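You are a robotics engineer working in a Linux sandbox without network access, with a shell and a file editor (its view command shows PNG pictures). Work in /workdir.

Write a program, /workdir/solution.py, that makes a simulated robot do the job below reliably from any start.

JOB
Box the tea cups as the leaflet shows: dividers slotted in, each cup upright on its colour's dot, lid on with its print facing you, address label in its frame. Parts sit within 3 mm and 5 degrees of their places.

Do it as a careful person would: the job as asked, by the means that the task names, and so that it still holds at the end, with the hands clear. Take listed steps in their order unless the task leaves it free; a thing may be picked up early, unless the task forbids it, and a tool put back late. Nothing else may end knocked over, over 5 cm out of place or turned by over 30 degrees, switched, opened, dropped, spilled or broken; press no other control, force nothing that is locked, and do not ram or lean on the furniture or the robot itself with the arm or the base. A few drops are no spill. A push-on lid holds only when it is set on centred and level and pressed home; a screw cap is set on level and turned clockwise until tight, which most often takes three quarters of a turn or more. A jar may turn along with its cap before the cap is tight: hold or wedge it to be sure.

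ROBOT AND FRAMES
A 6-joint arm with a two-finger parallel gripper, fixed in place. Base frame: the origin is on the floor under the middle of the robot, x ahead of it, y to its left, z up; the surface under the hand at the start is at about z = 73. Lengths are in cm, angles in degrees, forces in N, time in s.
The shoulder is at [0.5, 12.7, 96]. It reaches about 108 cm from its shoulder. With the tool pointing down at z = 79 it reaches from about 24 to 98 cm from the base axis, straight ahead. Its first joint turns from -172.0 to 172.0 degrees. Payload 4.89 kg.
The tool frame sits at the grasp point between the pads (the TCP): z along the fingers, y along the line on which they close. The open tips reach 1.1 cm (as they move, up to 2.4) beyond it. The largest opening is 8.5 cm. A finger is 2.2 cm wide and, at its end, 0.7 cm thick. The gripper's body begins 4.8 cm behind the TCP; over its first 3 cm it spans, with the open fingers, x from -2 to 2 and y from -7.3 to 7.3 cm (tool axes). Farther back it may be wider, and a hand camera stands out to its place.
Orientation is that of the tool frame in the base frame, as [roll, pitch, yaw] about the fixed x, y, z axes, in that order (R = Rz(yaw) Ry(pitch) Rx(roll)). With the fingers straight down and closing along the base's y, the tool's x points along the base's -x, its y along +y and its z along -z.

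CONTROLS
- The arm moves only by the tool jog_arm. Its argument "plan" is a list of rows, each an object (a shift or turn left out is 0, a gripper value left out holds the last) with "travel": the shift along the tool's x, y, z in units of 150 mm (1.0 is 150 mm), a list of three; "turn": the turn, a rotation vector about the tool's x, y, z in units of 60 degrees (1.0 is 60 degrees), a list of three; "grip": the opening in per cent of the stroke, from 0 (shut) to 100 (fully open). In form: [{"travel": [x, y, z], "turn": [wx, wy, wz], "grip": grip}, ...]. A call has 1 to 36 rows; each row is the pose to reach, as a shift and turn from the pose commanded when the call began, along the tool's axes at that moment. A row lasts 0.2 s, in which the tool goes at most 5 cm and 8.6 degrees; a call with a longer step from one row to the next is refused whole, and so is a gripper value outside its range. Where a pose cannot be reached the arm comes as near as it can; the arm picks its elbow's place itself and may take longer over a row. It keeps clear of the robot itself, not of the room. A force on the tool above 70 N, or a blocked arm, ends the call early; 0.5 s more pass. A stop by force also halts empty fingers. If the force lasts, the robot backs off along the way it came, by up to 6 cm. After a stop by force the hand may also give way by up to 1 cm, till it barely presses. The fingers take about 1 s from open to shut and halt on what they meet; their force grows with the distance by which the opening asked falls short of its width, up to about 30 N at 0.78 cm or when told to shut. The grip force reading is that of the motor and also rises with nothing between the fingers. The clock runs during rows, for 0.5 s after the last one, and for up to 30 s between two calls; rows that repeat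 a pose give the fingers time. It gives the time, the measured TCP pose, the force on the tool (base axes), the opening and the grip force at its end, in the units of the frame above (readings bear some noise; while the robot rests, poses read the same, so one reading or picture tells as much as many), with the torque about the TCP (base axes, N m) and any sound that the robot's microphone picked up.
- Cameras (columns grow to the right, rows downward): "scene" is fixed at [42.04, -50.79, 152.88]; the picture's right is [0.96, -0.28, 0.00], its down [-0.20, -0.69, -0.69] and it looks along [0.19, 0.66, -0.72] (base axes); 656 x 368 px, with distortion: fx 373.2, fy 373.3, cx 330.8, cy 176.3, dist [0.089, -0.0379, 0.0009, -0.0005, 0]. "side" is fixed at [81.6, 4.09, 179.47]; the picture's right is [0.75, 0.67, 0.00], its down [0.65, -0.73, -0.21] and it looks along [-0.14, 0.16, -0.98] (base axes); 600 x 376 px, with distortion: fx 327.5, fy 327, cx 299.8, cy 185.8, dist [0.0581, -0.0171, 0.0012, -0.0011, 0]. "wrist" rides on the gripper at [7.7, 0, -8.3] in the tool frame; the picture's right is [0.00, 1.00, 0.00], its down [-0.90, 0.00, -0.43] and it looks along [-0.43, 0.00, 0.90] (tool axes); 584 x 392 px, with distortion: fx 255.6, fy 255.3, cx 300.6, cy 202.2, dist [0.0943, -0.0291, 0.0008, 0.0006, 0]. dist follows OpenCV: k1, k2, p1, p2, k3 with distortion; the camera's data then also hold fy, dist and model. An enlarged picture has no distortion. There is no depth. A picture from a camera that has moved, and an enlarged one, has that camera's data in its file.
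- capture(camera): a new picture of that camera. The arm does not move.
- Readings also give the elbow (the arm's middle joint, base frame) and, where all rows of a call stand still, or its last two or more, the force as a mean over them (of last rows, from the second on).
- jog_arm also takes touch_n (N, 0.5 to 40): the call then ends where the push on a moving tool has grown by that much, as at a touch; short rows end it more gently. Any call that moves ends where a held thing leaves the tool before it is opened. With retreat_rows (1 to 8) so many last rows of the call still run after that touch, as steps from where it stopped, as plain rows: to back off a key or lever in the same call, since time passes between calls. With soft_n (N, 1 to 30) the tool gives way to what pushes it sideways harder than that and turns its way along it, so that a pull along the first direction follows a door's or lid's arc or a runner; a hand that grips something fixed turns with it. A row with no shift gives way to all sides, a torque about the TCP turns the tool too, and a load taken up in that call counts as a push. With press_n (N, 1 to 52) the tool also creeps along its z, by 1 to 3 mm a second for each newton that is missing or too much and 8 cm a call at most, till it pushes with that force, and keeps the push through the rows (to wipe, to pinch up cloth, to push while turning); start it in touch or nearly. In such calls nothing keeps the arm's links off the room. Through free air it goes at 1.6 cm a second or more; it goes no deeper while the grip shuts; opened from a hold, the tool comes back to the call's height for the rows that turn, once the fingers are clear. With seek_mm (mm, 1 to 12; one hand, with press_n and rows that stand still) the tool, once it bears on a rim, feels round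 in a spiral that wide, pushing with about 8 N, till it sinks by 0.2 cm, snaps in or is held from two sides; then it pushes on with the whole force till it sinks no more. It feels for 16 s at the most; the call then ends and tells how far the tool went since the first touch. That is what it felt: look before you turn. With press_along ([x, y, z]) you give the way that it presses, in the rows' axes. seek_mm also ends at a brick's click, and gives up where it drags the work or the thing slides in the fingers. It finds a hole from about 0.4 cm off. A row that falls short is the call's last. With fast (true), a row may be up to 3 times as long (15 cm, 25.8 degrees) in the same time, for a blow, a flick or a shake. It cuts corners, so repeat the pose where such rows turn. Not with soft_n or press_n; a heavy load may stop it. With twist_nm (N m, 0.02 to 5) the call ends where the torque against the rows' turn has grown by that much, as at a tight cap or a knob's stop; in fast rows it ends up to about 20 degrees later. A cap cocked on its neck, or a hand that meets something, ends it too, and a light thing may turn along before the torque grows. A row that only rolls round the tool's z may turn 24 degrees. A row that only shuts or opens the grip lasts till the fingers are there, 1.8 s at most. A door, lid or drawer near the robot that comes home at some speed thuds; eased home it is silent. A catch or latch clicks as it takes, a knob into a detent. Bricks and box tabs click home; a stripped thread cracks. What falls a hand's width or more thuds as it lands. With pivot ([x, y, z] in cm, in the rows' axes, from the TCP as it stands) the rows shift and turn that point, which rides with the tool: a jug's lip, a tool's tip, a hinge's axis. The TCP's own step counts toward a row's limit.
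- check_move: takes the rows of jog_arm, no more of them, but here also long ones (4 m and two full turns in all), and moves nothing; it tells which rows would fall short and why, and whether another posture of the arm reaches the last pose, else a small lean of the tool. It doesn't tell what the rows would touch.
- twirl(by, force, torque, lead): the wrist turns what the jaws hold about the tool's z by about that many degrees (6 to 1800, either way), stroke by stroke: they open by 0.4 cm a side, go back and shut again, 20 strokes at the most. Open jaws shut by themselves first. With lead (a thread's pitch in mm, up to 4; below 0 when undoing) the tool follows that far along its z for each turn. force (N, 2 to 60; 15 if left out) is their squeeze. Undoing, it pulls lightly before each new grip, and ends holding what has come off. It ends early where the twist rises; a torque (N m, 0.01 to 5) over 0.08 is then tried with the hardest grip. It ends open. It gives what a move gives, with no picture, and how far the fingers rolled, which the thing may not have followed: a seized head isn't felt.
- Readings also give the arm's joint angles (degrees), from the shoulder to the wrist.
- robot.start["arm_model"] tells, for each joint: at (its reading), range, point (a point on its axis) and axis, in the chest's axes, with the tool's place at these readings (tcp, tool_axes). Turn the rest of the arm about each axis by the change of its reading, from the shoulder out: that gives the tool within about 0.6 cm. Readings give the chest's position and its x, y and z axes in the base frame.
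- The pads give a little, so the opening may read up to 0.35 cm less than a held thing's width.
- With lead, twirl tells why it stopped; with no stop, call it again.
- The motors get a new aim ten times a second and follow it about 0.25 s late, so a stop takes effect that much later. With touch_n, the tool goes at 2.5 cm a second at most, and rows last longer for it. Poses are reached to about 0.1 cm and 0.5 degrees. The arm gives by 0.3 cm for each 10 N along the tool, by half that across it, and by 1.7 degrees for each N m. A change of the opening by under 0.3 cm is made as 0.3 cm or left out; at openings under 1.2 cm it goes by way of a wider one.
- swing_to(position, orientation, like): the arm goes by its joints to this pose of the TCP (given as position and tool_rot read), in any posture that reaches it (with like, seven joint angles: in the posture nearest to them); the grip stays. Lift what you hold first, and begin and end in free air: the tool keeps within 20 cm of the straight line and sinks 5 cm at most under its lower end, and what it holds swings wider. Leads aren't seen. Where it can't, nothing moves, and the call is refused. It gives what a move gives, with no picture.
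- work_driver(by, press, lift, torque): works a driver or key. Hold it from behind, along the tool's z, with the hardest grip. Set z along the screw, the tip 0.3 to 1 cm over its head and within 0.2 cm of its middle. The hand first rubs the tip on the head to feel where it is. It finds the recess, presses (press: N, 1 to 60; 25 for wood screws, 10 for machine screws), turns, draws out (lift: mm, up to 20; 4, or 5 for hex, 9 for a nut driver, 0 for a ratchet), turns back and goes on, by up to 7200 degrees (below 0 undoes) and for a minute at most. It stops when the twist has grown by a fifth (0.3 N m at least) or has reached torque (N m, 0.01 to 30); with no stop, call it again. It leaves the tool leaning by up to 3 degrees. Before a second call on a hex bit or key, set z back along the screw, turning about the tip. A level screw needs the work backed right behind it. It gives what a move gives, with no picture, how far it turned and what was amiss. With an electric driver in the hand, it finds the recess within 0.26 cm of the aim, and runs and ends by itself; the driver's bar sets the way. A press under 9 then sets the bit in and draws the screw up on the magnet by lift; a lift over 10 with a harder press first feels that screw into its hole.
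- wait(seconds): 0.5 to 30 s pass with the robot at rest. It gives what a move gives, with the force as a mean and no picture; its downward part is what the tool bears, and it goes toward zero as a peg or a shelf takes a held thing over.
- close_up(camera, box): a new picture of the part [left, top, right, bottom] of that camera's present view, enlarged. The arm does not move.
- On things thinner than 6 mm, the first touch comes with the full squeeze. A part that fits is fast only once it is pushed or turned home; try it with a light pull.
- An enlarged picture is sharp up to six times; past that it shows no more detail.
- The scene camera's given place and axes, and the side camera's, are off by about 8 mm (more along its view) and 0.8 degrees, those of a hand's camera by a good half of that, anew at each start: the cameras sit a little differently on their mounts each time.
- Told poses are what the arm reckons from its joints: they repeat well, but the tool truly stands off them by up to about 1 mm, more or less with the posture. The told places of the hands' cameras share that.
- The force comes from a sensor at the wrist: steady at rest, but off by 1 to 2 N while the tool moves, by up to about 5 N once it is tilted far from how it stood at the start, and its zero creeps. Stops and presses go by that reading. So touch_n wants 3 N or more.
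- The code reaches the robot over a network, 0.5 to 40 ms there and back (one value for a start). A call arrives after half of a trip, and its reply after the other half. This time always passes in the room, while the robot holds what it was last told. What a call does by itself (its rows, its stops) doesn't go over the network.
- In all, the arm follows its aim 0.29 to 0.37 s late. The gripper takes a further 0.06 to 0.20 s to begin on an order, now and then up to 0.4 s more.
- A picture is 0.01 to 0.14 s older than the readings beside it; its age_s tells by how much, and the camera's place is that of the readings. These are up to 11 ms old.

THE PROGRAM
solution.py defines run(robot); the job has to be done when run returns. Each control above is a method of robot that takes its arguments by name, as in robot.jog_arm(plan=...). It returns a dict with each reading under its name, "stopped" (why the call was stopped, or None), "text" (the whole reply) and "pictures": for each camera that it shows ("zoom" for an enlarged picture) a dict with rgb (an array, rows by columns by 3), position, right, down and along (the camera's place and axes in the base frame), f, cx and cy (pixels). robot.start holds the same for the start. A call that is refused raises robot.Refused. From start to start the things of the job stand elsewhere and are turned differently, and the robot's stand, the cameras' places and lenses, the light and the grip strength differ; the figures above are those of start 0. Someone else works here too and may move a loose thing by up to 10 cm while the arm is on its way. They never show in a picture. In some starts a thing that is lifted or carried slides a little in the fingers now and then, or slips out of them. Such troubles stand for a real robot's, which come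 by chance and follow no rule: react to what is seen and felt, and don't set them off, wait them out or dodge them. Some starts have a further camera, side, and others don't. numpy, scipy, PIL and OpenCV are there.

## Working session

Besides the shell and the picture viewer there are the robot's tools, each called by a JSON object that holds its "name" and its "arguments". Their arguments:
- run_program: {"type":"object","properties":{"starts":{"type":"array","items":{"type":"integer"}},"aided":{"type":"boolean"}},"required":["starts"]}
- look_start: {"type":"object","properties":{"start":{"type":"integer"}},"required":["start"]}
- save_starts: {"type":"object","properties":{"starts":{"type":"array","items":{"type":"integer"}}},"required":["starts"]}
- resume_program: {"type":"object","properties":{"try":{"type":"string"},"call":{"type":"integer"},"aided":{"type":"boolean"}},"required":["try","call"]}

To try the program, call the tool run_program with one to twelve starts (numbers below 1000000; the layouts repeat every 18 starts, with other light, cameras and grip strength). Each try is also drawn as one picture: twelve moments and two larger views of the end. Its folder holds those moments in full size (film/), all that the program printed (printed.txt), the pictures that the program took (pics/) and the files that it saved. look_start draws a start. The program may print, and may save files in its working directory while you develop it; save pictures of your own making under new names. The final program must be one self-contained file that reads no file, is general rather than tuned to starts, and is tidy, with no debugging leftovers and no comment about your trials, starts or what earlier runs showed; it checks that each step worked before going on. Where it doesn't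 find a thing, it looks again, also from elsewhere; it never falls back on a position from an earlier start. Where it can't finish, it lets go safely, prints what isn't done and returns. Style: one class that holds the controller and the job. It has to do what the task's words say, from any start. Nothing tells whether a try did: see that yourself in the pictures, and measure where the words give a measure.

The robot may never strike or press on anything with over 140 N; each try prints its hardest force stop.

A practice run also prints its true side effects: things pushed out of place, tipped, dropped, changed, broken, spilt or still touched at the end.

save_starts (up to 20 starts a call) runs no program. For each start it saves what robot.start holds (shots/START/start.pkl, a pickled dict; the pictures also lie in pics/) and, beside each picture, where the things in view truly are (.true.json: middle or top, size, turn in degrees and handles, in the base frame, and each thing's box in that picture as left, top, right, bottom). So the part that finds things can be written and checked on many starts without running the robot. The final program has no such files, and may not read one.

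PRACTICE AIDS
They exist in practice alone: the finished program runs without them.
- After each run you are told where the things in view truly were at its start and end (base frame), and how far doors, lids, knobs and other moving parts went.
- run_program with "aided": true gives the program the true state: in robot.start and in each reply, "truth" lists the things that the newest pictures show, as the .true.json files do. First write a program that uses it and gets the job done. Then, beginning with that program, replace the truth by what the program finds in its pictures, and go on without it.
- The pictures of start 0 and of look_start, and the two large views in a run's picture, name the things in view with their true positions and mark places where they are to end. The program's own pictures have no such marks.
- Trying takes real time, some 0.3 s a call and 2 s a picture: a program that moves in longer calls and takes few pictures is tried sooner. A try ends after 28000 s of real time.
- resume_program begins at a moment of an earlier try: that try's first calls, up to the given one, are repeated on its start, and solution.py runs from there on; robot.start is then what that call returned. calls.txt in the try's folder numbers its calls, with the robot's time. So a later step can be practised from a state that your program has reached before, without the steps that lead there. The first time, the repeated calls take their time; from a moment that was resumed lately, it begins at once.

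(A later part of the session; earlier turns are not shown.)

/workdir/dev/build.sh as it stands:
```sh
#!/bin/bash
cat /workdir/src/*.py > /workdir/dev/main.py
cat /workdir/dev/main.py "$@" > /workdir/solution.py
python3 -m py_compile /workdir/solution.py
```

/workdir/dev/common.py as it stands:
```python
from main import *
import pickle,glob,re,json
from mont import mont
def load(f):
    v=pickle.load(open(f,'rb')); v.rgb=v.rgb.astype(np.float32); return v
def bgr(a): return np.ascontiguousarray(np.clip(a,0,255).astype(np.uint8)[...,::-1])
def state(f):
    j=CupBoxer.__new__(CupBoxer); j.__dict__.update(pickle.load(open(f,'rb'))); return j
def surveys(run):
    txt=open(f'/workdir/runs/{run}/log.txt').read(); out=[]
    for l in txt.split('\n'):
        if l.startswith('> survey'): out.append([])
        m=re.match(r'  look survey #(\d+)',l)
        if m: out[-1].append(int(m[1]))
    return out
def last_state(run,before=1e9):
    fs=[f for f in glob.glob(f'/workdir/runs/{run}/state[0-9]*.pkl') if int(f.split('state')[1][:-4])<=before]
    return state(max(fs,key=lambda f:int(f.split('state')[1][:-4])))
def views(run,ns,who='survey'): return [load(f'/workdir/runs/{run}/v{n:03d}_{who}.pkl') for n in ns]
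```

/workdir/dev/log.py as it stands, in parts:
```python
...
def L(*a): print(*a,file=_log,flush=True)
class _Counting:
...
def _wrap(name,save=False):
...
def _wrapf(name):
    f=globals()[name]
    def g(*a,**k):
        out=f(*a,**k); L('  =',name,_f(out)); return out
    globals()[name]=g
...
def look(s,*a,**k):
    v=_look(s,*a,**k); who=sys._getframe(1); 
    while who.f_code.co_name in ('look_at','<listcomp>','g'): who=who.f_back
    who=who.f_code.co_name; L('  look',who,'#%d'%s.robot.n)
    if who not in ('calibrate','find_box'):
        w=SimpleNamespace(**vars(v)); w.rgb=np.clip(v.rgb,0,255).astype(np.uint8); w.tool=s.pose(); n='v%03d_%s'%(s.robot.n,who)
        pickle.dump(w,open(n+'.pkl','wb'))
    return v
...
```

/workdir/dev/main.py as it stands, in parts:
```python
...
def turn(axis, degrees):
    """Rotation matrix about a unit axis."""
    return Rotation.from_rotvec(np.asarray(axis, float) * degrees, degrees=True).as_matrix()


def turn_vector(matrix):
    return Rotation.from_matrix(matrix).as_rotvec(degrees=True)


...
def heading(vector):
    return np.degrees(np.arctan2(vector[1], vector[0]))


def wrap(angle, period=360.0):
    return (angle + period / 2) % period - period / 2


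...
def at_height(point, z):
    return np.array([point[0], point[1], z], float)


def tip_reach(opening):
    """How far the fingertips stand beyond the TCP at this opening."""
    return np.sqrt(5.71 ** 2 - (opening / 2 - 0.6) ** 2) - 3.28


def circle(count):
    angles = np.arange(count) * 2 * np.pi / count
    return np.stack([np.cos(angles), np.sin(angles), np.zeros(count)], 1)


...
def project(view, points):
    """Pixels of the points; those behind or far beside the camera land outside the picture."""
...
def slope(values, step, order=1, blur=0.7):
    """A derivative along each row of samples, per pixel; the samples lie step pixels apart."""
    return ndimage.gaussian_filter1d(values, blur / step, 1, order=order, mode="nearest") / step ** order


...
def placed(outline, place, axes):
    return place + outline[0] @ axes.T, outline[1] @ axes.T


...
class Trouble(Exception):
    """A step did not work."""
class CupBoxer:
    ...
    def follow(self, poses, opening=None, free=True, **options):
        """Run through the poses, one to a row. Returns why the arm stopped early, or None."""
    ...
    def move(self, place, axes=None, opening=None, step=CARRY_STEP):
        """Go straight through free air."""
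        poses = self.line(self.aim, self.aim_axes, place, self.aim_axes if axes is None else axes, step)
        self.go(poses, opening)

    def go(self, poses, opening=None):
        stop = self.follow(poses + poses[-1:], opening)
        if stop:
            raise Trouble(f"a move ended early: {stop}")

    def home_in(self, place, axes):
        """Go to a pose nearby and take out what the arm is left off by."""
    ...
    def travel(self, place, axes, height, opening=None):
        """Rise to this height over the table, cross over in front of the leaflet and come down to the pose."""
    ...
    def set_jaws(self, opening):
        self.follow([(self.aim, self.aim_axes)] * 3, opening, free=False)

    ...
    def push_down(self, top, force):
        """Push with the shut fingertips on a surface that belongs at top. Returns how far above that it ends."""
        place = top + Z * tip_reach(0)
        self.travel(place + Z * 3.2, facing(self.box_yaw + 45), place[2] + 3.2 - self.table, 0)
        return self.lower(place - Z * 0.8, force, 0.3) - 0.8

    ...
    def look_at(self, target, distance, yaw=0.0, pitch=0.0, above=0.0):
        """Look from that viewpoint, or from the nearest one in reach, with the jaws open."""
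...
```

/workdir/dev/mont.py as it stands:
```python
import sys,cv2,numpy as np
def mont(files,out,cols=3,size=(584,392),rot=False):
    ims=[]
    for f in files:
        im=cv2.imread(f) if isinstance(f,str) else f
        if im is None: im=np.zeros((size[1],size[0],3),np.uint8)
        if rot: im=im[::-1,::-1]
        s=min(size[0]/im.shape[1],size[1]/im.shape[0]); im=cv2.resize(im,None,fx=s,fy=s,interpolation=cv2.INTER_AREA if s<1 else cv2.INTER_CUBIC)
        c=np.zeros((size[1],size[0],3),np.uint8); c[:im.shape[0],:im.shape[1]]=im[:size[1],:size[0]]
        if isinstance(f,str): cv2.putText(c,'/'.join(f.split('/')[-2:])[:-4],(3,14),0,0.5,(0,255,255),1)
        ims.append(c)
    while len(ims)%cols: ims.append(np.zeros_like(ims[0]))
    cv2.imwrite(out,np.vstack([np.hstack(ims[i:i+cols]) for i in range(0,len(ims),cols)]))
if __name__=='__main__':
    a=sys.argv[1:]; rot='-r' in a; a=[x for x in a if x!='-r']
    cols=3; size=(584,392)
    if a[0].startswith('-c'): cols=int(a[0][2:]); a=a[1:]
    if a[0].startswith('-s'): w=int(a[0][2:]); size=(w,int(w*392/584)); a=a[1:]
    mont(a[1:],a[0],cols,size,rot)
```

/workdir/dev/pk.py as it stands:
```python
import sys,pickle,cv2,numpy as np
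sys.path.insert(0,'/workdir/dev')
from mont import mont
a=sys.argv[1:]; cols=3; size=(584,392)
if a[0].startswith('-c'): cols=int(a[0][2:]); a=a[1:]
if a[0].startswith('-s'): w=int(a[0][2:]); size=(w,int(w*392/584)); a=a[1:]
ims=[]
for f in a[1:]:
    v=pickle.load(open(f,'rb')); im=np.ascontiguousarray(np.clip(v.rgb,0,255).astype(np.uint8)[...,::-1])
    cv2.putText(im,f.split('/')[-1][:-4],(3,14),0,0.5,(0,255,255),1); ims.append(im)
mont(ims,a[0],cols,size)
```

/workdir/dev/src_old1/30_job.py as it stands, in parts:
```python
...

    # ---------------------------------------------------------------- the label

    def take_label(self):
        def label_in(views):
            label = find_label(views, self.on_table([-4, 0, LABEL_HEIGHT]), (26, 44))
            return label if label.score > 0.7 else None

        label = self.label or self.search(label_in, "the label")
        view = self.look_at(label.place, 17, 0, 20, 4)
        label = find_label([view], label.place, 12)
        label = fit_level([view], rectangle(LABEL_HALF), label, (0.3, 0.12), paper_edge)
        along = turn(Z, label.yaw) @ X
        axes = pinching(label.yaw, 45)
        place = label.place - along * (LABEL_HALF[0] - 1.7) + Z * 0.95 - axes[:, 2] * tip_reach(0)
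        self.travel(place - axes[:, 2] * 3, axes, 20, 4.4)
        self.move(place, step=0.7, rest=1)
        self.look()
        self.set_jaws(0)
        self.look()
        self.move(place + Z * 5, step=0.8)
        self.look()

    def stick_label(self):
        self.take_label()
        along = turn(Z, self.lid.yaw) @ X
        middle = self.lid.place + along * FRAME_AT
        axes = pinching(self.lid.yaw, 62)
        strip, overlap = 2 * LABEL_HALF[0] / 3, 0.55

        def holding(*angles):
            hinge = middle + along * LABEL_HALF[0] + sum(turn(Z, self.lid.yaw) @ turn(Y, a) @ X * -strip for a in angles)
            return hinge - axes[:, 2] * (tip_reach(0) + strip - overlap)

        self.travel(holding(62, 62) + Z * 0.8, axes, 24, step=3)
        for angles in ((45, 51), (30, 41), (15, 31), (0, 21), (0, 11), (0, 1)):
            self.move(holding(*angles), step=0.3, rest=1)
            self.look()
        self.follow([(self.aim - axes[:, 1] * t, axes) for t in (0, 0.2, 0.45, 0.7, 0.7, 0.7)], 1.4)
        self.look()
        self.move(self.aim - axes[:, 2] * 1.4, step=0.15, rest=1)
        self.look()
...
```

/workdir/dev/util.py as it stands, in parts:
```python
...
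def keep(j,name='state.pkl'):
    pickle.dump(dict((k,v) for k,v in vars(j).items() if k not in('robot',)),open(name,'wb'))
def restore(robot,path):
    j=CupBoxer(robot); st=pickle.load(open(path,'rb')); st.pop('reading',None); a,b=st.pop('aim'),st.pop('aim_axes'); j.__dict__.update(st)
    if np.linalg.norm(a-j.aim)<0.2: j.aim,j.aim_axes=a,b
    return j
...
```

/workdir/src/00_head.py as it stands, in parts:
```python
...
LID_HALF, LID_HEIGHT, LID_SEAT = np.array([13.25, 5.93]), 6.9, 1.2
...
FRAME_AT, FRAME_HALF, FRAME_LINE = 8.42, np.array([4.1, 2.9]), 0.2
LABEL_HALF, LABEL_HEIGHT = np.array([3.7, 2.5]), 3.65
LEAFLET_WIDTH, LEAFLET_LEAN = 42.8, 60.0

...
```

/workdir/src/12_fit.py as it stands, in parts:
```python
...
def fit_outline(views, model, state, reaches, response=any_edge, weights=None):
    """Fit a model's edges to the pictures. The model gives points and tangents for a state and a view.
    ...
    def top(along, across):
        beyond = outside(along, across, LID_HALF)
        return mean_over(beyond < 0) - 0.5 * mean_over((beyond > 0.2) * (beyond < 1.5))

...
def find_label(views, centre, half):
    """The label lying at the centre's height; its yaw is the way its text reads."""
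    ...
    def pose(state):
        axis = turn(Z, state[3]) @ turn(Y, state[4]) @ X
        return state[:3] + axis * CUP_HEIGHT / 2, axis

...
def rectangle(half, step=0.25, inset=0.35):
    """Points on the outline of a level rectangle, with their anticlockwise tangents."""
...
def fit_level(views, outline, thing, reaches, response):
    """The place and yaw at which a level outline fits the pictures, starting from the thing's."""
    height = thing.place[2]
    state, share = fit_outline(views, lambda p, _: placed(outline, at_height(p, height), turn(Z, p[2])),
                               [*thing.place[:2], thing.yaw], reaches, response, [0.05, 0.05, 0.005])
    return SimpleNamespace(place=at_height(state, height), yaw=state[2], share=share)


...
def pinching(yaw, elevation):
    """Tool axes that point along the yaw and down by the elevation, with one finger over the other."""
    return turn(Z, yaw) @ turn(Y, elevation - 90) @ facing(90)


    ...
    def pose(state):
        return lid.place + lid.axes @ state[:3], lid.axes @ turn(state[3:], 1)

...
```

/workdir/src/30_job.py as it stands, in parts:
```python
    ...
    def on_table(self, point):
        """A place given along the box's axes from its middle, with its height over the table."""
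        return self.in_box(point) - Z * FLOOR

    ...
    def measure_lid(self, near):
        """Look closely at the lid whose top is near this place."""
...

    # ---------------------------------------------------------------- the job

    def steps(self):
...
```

View /workdir/v/m.png

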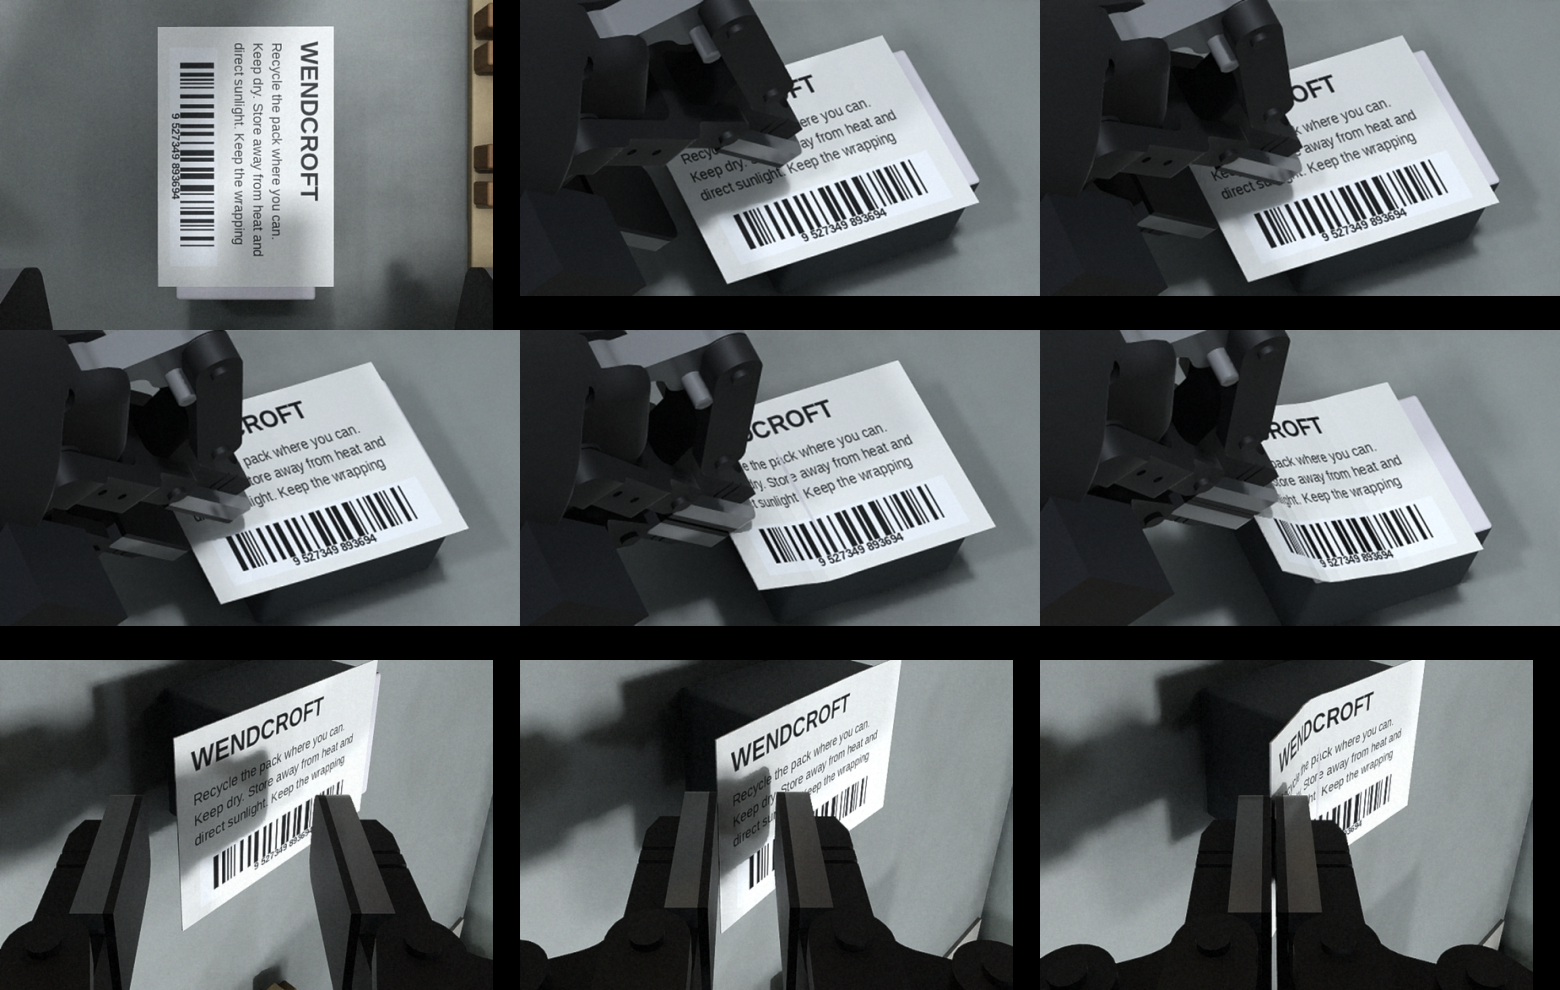

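```bash
cd /workdir && python3 - <<'E'
import re
p='src/00_head.py'; s=open(p).read()
s=s.replace("LABEL_HALF, LABEL_HEIGHT = np.array([3.7, 2.5]), 3.65\n","LABEL_HALF, LABEL_HEIGHT, LABEL_THIRD, LABEL_SLANT = np.array([3.7, 2.5]), 3.65, 2.47, 62.0\n")
open(p,'w').write(s)
p='src/12_fit.py'; s=open(p).read()
s=s.rstrip('\n')+'''


def label_folds(height):
    """The held label's two folds and far edge, from the first fold, where that is this high over a level top."""
    far = np.linspace(0, LABEL_SLANT, 9)
    slopes = np.radians([np.append(0, (LABEL_SLANT + 2 * far) / 3), np.append(0, far)])
    slopes = [np.interp(height, LABEL_THIRD * np.sin(slopes).sum(0), row) for row in slopes]
    return np.cumsum([np.zeros(3)] + [LABEL_THIRD * (X * np.cos(a) - Z * np.sin(a)) for a in slopes], 0)


def fit_held_label(view, tool, top, hold):
    """How the label sits in the tool, while its free part lies bent on a top; None where it is not seen so.

    The hold is the first fold's place along the tool's x and z, and the label's twist about the tool's y.
    """
    def outline(hold, _):
        fold = tool[0] + tool[1] @ [hold[0], 0, hold[1]]
        side = -tool[1] @ turn(Y, hold[2]) @ X * LABEL_HALF[1]
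        spine = fold + label_folds(fold[2] - top - abs(side[2])) @ turn(Z, heading(side) - 90).T
        corners = np.concatenate([spine - side, spine[::-1] + side])
        edges = [np.linspace(a, b, 18)[1:-1] for a, b in zip(corners, corners[1:])]
        return np.concatenate(edges), np.concatenate([np.gradient(edge, axis=0) for edge in edges])

    hold, share = fit_outline([view], outline, hold, (0.9, 0.45, 0.2, 0.1), paper_edge, [0.05, 0.05, 0.005])
    return hold if share > 0.6 else None

'''
open(p,'w').write(s)
p='src/30_job.py'; s=open(p).read()
s=s.replace('''    # ---------------------------------------------------------------- the job
''','''    # ---------------------------------------------------------------- the label

    def take_label(self):
        """Pinch the end of the label that stands out over its block."""
        label = self.label
        if label:
            view = self.look_at(label.place, 17, 0, 20, 4)
            label = fit_level([view], rectangle(LABEL_HALF), find_label([view], label.place, 12), (0.3, 0.12), paper_edge)
        if not label or label.share < 0.6:
            raise Trouble("the label was not found")
        axes = pinching(label.yaw, 45)
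        place = label.place + turn(Z, label.yaw) @ [1.7 - LABEL_HALF[0], 0, 0.95] - axes[:, 2] * tip_reach(0)
        self.travel(place - axes[:, 2] * 3, axes, 20, 4.4)
        self.move(place, step=0.7)
        self.set_jaws(0)
        self.look()
        self.move(place + Z * 5)

    def label_pose(self, frame, hold, height):
        """The tool pose that has the label's far edge in its place in the frame and its first fold at this height."""
        axes = pinching(frame.yaw, LABEL_SLANT) @ turn(Y, -hold[2])
        fold = frame.place + turn(Z, frame.yaw) @ (X * LABEL_HALF[0] - label_folds(height)[-1] * [1, 0, 0]) + Z * height
        return fold - axes @ [hold[0], 0, hold[1]], axes

    def see_frame(self, view):
        frame = SimpleNamespace(place=self.lid.place + self.lid.axes @ X * FRAME_AT, yaw=self.lid.yaw)
        seen = fit_level([view], rectangle(FRAME_HALF), frame, (0.25, 0.12), gold_line)
        return seen if seen.share > 0.4 else frame

    def stick_label(self):
        """Let the label sink into the frame far end first, set it right while it is still held, and press it on."""
        self.take_label()
        frame = SimpleNamespace(place=self.lid.place + self.lid.axes @ X * FRAME_AT, yaw=self.lid.yaw)
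        hold = np.array([0.0, tip_reach(0) + LABEL_THIRD - 0.55, 0.0])
        self.travel(*self.label_pose(frame, hold, 5), 22)
        for _ in range(4):
            self.go([self.label_pose(frame, hold, height) for height in np.arange(4.5, 0.4, -0.25)])
            self.home_in(*self.label_pose(frame, hold, 0.5))
            view = self.look()
            frame, hold = self.see_frame(view), fit_held_label(view, self.pose(), frame.place[2], hold)
            if hold is None:
                raise Trouble("the label is not in the fingers")
            place, axes = self.label_pose(frame, hold, 0.5)
            at, turned = self.pose()
            L('miss', (place - at).round(2), turn_vector(turned.T @ axes).round(1))
            if np.linalg.norm(place - at) < 0.12 and np.linalg.norm(turn_vector(turned.T @ axes)) < 1:
                break
            self.move(self.label_pose(frame, hold, 4.75)[0], step=0.5)
        self.home_in(*self.label_pose(frame, hold, 0.2))

    def let_label_go(self):
        axes = self.aim_axes
        self.follow([(self.aim - axes[:, 1] * shift, axes) for shift in (0, 0.2, 0.45, 0.7, 0.7, 0.7)], 1.4)
        self.look()
        self.move(self.aim - axes[:, 2] * 1.4, step=0.15)
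        self.move(self.aim + Z * 3)

    def label_miss(self):
        """How far the label on the lid lies from its place in the frame, and by how much it is turned."""
        view = self.look_at(self.lid.place + self.lid.axes @ X * FRAME_AT, 16, 0, 20, 4)
        frame = self.see_frame(view)
        label = fit_level([view], rectangle(LABEL_HALF), find_label([view], frame.place, 7), (0.3, 0.12), paper_edge)
        return (label.place - frame.place).round(3), wrap(label.yaw - frame.yaw), label.share

    # ---------------------------------------------------------------- the job
''')
open(p,'w').write(s)
E
cat > dev/hooks.py <<'E'
for _k in ('slot_divider','pack_cup','close_lid','stick_label'):
    if hasattr(CupBoxer,_k): _wrap(_k,True)
for _k in ('find_box','survey','take_cup','put_cup','plan_cup_grip','set_cup_aside','lower','measure_lid','take_label','stand_clear','note_cups','push_down','divider_is_home','cup_is_home','lid_is_home','label_is_home','slide_in','fallen_cups','label_miss'):
    if hasattr(CupBoxer,_k): _wrap(_k)
for _k in ('measure_divider','fit_level','fit_lid','fit_fallen_cup','fit_held_label'):
    if _k in globals(): _wrapf(_k)
E
ls runs/018_start10/state*; cat > dev/l1.py <<'E'
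def run(robot):
    j=restore(_Counting(robot,365),'/workdir/runs/018_start10/state330.pkl')
    j.measure_lid(j.on_table([0,0,LID_SEAT+LID_HEIGHT]))
    j.stick_label(); keep(j,'held.pkl'); print('held',j.robot.n)
    j.look()
    j.let_label_go()
    print(j.label_miss()); keep(j,'laid.pkl'); print('laid',j.robot.n)
    for t in (1,0,-1):
        print(j.push_down(j.lid.place+j.lid.axes@X*(FRAME_AT+t*LABEL_THIRD),10))
        print(j.label_miss())
E
dev/build.sh dev/log.py dev/util.py dev/l1.py
```

```text
runs/018_start10/state110.pkl
runs/018_start10/state127.pkl
runs/018_start10/state141.pkl
runs/018_start10/state155.pkl
runs/018_start10/state169.pkl
runs/018_start10/state191.pkl
runs/018_start10/state204.pkl
runs/018_start10/state228.pkl
runs/018_start10/state253.pkl
runs/018_start10/state267.pkl
runs/018_start10/state292.pkl
runs/018_start10/state306.pkl
runs/018_start10/state330.pkl
runs/018_start10/state36.pkl
runs/018_start10/state50.pkl
runs/018_start10/state81.pkl
runs/018_start10/state95.pkl
```

{"name": "resume_program", "arguments": {"try": "018_start10", "call": 365}}

```text
start 10: the program ran to its end; ended at 847 s after 57 calls; force stops 0; side effects: none; picture: runs/019_start10/film.png
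truly, at the start (base frame, cm): long divider middle [65.0, 23.0, 75.5], turned -90.0 degrees; short divider middle [77.5, -7.0, 75.5], turned -90.0 degrees; short divider middle [82.0, -7.0, 75.5], turned -90.0 degrees; short divider middle [86.5, -7.0, 75.5], turned -90.0 degrees; short divider middle [91.0, -7.0, 75.5], turned -90.0 degrees; blue tea cup middle [75.0, 36.6, 76.1], turned 3.0 degrees; green tea cup middle [78.9, 51.7, 76.1], turned -76.0 degrees; yellow tea cup middle [89.8, 54.7, 76.1], turned -44.0 degrees; red tea cup middle [71.8, 43.2, 76.1], turned 30.0 degrees; white tea cup middle [93.4, 35.5, 76.1], turned -35.0 degrees; yellow tea cup middle [94.9, 28.7, 76.1], turned -84.0 degrees; red tea cup middle [70.1, 22.6, 76.1], turned 65.0 degrees; white tea cup middle [68.6, 52.4, 76.1], turned 38.0 degrees; blue tea cup middle [98.5, 48.9, 76.1], turned 117.0 degrees; green tea cup middle [59.4, 32.4, 76.1], turned 119.0 degrees; gift box lid middle [65.2, -8.3, 77.8], turned -93.0 degrees
truly, at the end (base frame, cm): long divider middle [82.5, 17.0, 76.2], turned -90.0 degrees; short divider middle [82.6, 24.4, 76.2], turned 0.0 degrees; short divider middle [82.6, 19.5, 76.2], turned 0.0 degrees; short divider middle [82.5, 9.6, 76.2], turned 0.0 degrees; short divider middle [82.6, 14.6, 76.2], turned 0.0 degrees; blue tea cup middle [85.0, 12.2, 77.3], turned 2.0 degrees; green tea cup middle [80.1, 21.9, 77.3], turned -77.0 degrees; yellow tea cup middle [80.1, 17.0, 77.3], turned -43.0 degrees; red tea cup middle [80.1, 12.1, 77.3], turned 29.0 degrees; white tea cup middle [80.1, 7.3, 77.3], turned -31.0 degrees; yellow tea cup middle [85.0, 26.9, 77.3], turned -83.0 degrees; red tea cup middle [85.1, 22.0, 77.3], turned 52.0 degrees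; white tea cup middle [85.0, 17.1, 77.3], turned 38.0 degrees; blue tea cup middle [80.0, 26.8, 77.3], turned 116.0 degrees; green tea cup middle [85.0, 7.3, 77.3], turned 119.0 degrees; gift box lid middle [82.6, 17.1, 79.0], turned -90.0 degrees
held 403
(array([0.065, 0.002, 0.   ]), np.float64(0.23045481942563129), np.float64(0.5))
laid 410
-0.09031960707871467
(array([0.06, 0.01, 0.  ]), np.float64(0.05653687575954791), np.float64(0.5))
-0.08282811877261342
(array([ 0.071, -0.072,  0.   ]), np.float64(0.05507036633889584), np.float64(0.5))
-0.05533663046651616
(array([ 0.076, -0.062,  0.   ]), np.float64(0.06924459066510735), np.float64(0.5))
```

```bash
cd /workdir && cut -c1-200 runs/019_start10/log.txt | sed -n 10,100p; python3 dev/pk.py -c3 -s520 v/m.png $(ls runs/019_start10/v*.pkl | tail -n +4)
```

```text
> stick_label #371
> take_label #371
    #372 t 750.9 15  [88.01, -17.93, 83.56] [-180.0, -14.9, 179.8] F [0.3, 0.7, 0.0] M [-0.07, 0.06, 0.05] o 8.48 0.1 
  look take_label #373
  = fit_level {place=[86.02, -18.18, 76.67] yaw=-0.15 share=0.78}
    #374 t 756.3 22  [80.21, -18.22, 81.44] [-135.1, 0.1, -90.3] F [-1.0, -0.8, -0.8] M [0.0, -0.2, 0.04] o 4.4 0.0 
    #375 t 758.1 6  [82.27, -18.15, 79.3] [-135.2, 0.1, -90.3] F [-1.4, -0.7, -1.0] M [-0.01, -0.29, 0.03] o 4.4 0.0 
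    #376 t 760.2 3  [82.23, -18.19, 79.35] [-134.9, -0.1, -90.3] F [-2.58, -0.54, -0.77] M [-0.02, -0.18, 0.02] o 0.04 19.7 
  look take_label #377
    #378 t 762.2 7  [82.31, -18.22, 84.26] [-134.8, -0.1, -90.3] F [-0.9, -0.9, -1.2] M [0.02, -0.24, 0.01] o 0.04 20.0 
    #379 t 766.7 19  [82.67, 9.29, 90.02] [-152.0, 0.1, 179.8] F [0.4, 0.7, -0.4] M [-0.11, 0.03, -0.01] o 0.04 19.5 
    #380 t 771.0 18  [82.7, 11.83, 85.51] [-152.0, 0.1, 179.9] F [0.7, 0.0, -0.2] M [-0.02, 0.05, -0.04] o 0.04 20.1 
    #381 t 772.0 2  [82.7, 11.82, 85.51] [-152.0, 0.1, 179.9] F [-0.1, -0.1, 0.1] M [0.01, -0.04, 0.01] o 0.04 19.5 
  look stick_label #382
  = fit_level {place=[82.6, 8.66, 81.19] yaw=-90.09 share=1.00}
  = fit_held_label [0.29, 3.4, -4.3]
miss [ 0.44 -0.39 -0.84] [ 0.   4.4 -0.1]
    #383 t 774.9 11  [83.16, 8.88, 88.96] [-152.0, 0.1, 179.8] F [-0.2, 0.8, -0.9] M [-0.16, -0.04, -0.02] o 0.04 19.2 
    #384 t 779.2 18  [83.13, 11.4, 84.64] [-151.8, -3.9, 178.0] F [-0.1, 1.0, -0.2] M [-0.13, 0.01, 0.02] o 0.04 19.1 
    #385 t 780.2 2  [83.13, 11.4, 84.65] [-151.8, -3.9, 178.0] F [-0.4, 0.7, -0.4] M [-0.1, -0.03, 0.04] o 0.04 19.3 
    #386 t 781.3 2  [83.12, 11.38, 84.65] [-152.2, -3.8, 178.0] F [0.3, 0.5, 0.0] M [-0.09, 0.04, 0.0] o 0.04 19.8 
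    #387 t 782.3 2  [83.18, 11.47, 84.75] [-151.7, -4.1, 177.6] F [-0.1, -0.1, -0.7] M [-0.11, 0.07, 0.03] o 0.04 19.7 
  look stick_label #388
  = fit_level {place=[82.62, 8.68, 81.19] yaw=-90.06 share=1.00}
  = fit_held_label [0.17, 3.75, -1.78]
miss [-0.27  0.15  0.25] [-0.2 -2.9 -0.1]
    #389 t 785.5 12  [82.87, 9.08, 89.18] [-151.7, -4.0, 177.5] F [0.0, 0.7, -0.6] M [-0.11, 0.0, 0.0] o 0.04 19.6 
    #390 t 789.7 18  [82.9, 11.66, 84.97] [-152.2, -1.4, 179.1] F [-0.4, 0.8, -0.2] M [-0.11, -0.03, 0.04] o 0.04 19.5 
    #391 t 790.8 2  [82.9, 11.65, 84.98] [-152.2, -1.4, 179.1] F [-0.2, 0.5, 0.0] M [-0.05, -0.01, 0.03] o 0.04 19.5 
    #392 t 791.8 2  [82.9, 11.67, 84.98] [-151.8, -1.6, 179.1] F [0.4, 0.9, -0.1] M [-0.08, 0.01, -0.03] o 0.04 19.5 
    #393 t 792.9 2  [82.88, 11.6, 85.01] [-151.8, -1.6, 179.1] F [0.4, 1.4, -0.1] M [-0.1, -0.02, -0.02] o 0.04 19.8 
  look stick_label #394
  = fit_level {place=[82.62, 8.54, 81.19] yaw=-90.11 share=0.98}
  = fit_held_label [0.02, 3.9, -2.6]
miss [-0.05 -0.05  0.13] [-0.2  0.8  0. ]
    #395 t 796.0 12  [82.84, 8.98, 89.38] [-151.8, -1.6, 179.1] F [0.7, 0.5, -0.8] M [-0.12, 0.07, -0.06] o 0.04 20.1 
    #396 t 800.2 18  [82.87, 11.52, 85.14] [-152.1, -2.1, 178.6] F [0.5, 0.9, -0.2] M [-0.06, 0.0, 0.0] o 0.04 19.3 
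    #397 t 801.3 2  [82.86, 11.52, 85.15] [-152.1, -2.1, 178.6] F [0.3, 1.3, -0.3] M [-0.1, -0.01, 0.0] o 0.04 19.5 
    #398 t 802.4 2  [82.79, 11.57, 85.15] [-152.0, -2.0, 178.6] F [1.1, 0.3, -0.7] M [-0.1, 0.02, -0.03] o 0.04 19.2 
    #399 t 803.4 2  [82.84, 11.54, 85.15] [-152.3, -2.6, 179.2] F [-0.4, 1.1, -0.3] M [-0.07, 0.05, -0.01] o 0.04 19.1 
  look stick_label #400
  = fit_level {place=[82.6, 8.51, 81.19] yaw=-90.07 share=1.00}
  = fit_held_label [0.05, 3.91, -2.5]
miss [-0.01 -0.01 -0.  ] [ 0.3 -0.1  0.6]
    #401 t 804.5 2  [82.84, 11.55, 84.86] [-151.6, -2.3, 178.6] F [0.6, 0.8, -0.4] M [-0.12, 0.04, -0.03] o 0.04 19.3 
    #402 t 805.5 2  [82.84, 11.54, 84.86] [-152.1, -2.1, 178.6] F [0.4, 0.6, -0.9] M [-0.12, 0.02, -0.01] o 0.04 19.8 
    #403 t 806.6 2  [82.8, 11.69, 84.76] [-152.1, -2.1, 178.7] F [0.1, 0.5, 0.0] M [-0.04, -0.01, 0.0] o 0.04 19.1 
  look run #404
    #405 t 808.9 6  [82.79, 11.01, 85.14] [-152.1, -2.2, 178.6] F [0.03, 0.71, -0.66] M [-0.12, 0.0, -0.02] o 1.4 0.0 
  look let_label_go #406
    #407 t 811.8 11  [82.86, 11.68, 86.34] [-152.1, -2.1, 178.7] F [0.4, 0.7, -0.6] M [-0.12, 0.02, -0.05] o 1.4 0.1 
    #408 t 813.2 4  [82.85, 11.69, 89.29] [-152.1, -2.1, 178.7] F [0.2, 0.4, -0.7] M [-0.1, 0.01, -0.03] o 1.4 0.1 
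> label_miss #408
    #409 t 815.6 9  [86.4, 8.6, 86.81] [-179.8, -20.3, -179.9] F [0.7, 0.0, 0.4] M [0.04, 0.1, 0.03] o 8.53 0.1 
  look label_miss #410
  = fit_level {place=[82.61, 8.7, 81.19] yaw=-90.04 share=1.00}
  = fit_level {place=[82.67, 8.7, 81.19] yaw=270.19 share=0.50}
< label_miss [[0.06, 0.0, 0.0] 0.23 0.50]
> push_down [82.66, 6.17, 81.22] 10 #410
    #411 t 819.3 9  [82.7, 6.14, 86.84] [179.8, -0.2, -134.8] F [-0.1, 0.4, -0.1] M [-0.05, 0.01, -0.01] o 0.0 21.8 
> lower [82.66, 6.17, 82.82] 10 0.30 #411
    #412 t 822.9 14 {'touch_n': 10} [82.73, 6.16, 83.53] [179.8, -0.2, -134.9] F [0.1, 0.4, 0.9] M [-0.06, -0.02, 0.0] o 0.0 16.8 stopped in row 14: the force on the tool changed by as much as was ask
< lower 0.71
< push_down -0.09
> label_miss #412
    #413 t 826.1 13  [86.32, 8.62, 86.71] [-179.9, -19.9, 179.8] F [0.6, 0.2, 0.4] M [0.0, 0.08, 0.04] o 8.53 0.1 
  look label_miss #414
  = fit_level {place=[82.63, 8.69, 81.19] yaw=-89.98 share=1.00}
  = fit_level {place=[82.69, 8.7, 81.19] yaw=270.08 share=0.50}
< label_miss [[0.06, 0.01, 0.0] 0.06 0.50]
> push_down [82.67, 8.64, 81.19] 10 #414
    #415 t 829.8 9  [82.59, 8.63, 86.75] [-179.7, 0.1, -135.0] F [0.3, 0.5, 0.1] M [-0.05, 0.05, 0.0] o 0.0 21.8 
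> lower [82.67, 8.64, 82.79] 10 0.30 #415
    #416 t 833.3 14 {'touch_n': 10} [82.62, 8.61, 83.51] [-179.7, 0.1, -135.1] F [-0.1, 0.4, 1.7] M [-0.06, 0.01, -0.01] o 0.0 17.1 stopped in row 14: the force on the tool changed by as much as was a
< lower 0.72
< push_down -0.08
> label_miss #416
    #417 t 836.6 13  [86.44, 8.63, 86.7] [179.8, -20.1, -179.8] F [0.5, 0.3, 0.2] M [-0.01, 0.08, 0.04] o 8.53 0.0 
  look label_miss #418
  = fit_level {place=[82.66, 8.69, 81.19] yaw=-89.97 share=1.00}
  = fit_level {place=[82.73, 8.62, 81.19] yaw=270.08 share=0.50}
< label_miss [[0.07, -0.07, 0.0] 0.06 0.50]
> push_down [82.67, 11.11, 81.17] 10 #418
    #419 t 840.5 9  [82.71, 11.09, 86.71] [-179.8, -0.2, -134.8] F [0.0, -0.2, 0.1] M [0.02, 0.02, -0.01] o 0.0 21.8 
> lower [82.67, 11.11, 82.77] 10 0.30 #419
    #420 t 844.0 14 {'touch_n': 10} [82.72, 11.12, 83.51] [-179.8, -0.1, -134.8] F [-0.2, 0.2, 1.5] M [-0.03, -0.03, -0.01] o 0.0 17.2 stopped in row 14: the force on the tool changed by as much as wa
< lower 0.74
< push_down -0.06
> label_miss #420
    #421 t 847.3 13  [86.42, 8.55, 86.66] [179.7, -20.3, 179.9] F [0.5, 0.0, 0.0] M [0.03, 0.09, 0.02] o 8.53 0.1 
  look label_miss #422
```

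View /workdir/v/m.png

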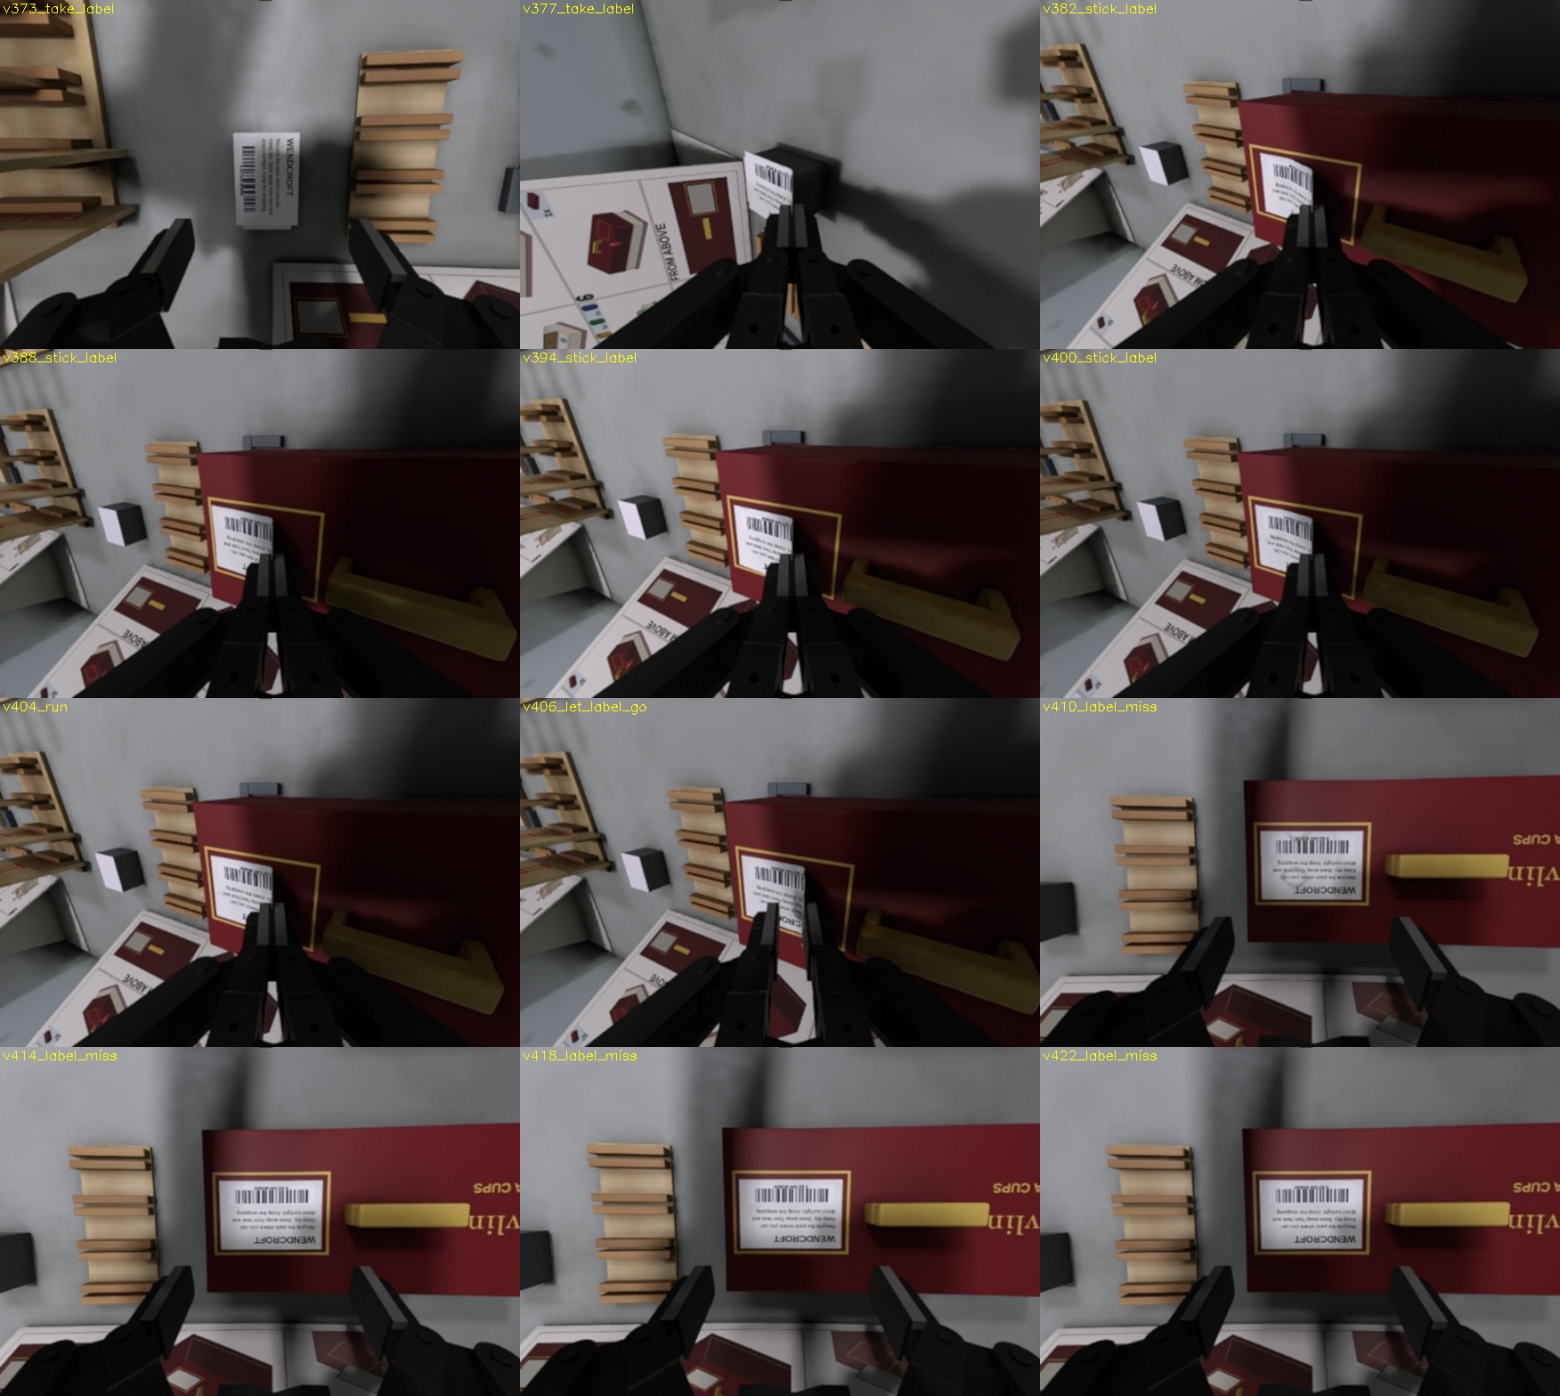

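```bash
cd /workdir/dev && sed -i 's/^            L(.miss.*$//' main.py && cat > t9.py <<'E'
from common import *
run='019_start10'
def lin(rgb,step,_): 
    v=rgb.min(-1); return -slope(v,step)/ (v.max(1,keepdims=True)+12)*2
def lin2(rgb,step,_): 
    v=(rgb.min(-1)/255)**2.2; return -slope(v,step)/ (v.max(1,keepdims=True)+0.01)*2
for f,P,yaw in (('v373_take_label',[86.02,-18.18,76.67],0),('v410_label_miss',[82.67,8.7,81.19],270),('v422_label_miss',[82.7,8.63,81.19],270)):
    v=load(f'../runs/{run}/{f}.pkl')
    for r in (paper_edge,lin,lin2):
        def model(p,_):
            pts,t=rectangle(LABEL_HALF); return placed((pts*[p[3]/3.7,p[4]/2.5,1],t),at_height(p,P[2]),turn(Z,p[2]))
        s,sh=fit_outline([v],model,[P[0],P[1],yaw,3.7,2.5],(0.3,0.12),r,[.01]*5); print(f,r.__name__,s.round(2),sh)
ims=[]
for n,hold in ((377,None),(382,[0.29,3.4,-4.3]),(388,[0.17,3.75,-1.78]),(394,[0.02,3.9,-2.6]),(400,[0.05,3.91,-2.5]),(404,[0.05,3.91,-2.5])):
    v=load(glob.glob(f'../runs/{run}/v{n}*.pkl')[0]); tool=v.tool; top=81.19 if n>377 else 76.67
    im=cv2.resize(bgr(v.rgb[140:290,220:370]*1.3),None,fx=4,fy=4,interpolation=cv2.INTER_CUBIC)
    for hold,col in (([0.05,3.91,-2.5],(0,255,0)),([0,4.3,0],(0,0,255))):
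        fold = tool[0] + tool[1] @ [hold[0], 0, hold[1]]
        side = -tool[1] @ turn(Y, hold[2]) @ X * LABEL_HALF[1]
        spine = fold + label_folds(fold[2] - top - abs(side[2])) @ turn(Z, heading(side) - 90).T
        c=np.concatenate([spine - side, spine[::-1] + side]); px=(project(v,c)-[220,140]+0.5)*4-0.5
        for p in px: cv2.circle(im,tuple(int(round(x)) for x in p),3,col,-1)
        print(n,fold[2]-top, side.round(2))
    ims.append(im)
mont(ims,'../v/m.png',3,(520,520))
E
python3 t9.py
```

```text
v373_take_label paper_edge [ 8.603e+01 -1.820e+01  3.000e-02  3.700e+00  2.530e+00] 0.872093023255814
v373_take_label lin [ 8.603e+01 -1.820e+01 -2.000e-02  3.700e+00  2.510e+00] 1.0
v373_take_label lin2 [ 8.603e+01 -1.820e+01 -7.000e-02  3.700e+00  2.500e+00] 1.0
v410_label_miss paper_edge [ 82.7    8.66 270.11   3.75   2.54] 1.0
v410_label_miss lin [ 82.7    8.66 270.1    3.71   2.51] 1.0
v410_label_miss lin2 [ 82.7    8.67 270.08   3.68   2.49] 1.0
v422_label_miss paper_edge [ 82.74   8.64 270.16   3.74   2.54] 1.0
v422_label_miss lin [ 82.73   8.64 270.16   3.71   2.51] 1.0
v422_label_miss lin2 [ 82.73   8.64 270.13   3.68   2.48] 1.0
377 -0.07986637128024654 [-0.06  2.5   0.07]
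377 -0.35524313097280924 [ 0.01  2.5  -0.  ]
382 0.867592903693776 [2.5  0.05 0.1 ]
382 0.5233311333713289 [ 2.5 -0.   0. ]
388 0.12971895074340978 [ 2.5  -0.05 -0.08]
388 -0.21636328959971252 [ 2.49 -0.1  -0.18]
394 0.3768430875789619 [2.5  0.01 0.03]
394 0.03187266605216621 [ 2.5  -0.04 -0.07]
400 0.5039428459034525 [ 2.5   0.02 -0.02]
400 0.15672664832149508 [ 2.5  -0.03 -0.11]
404 0.11862932294546624 [ 2.5  -0.01  0.  ]
404 -0.2276399766512469 [ 2.5  -0.06 -0.09]
```

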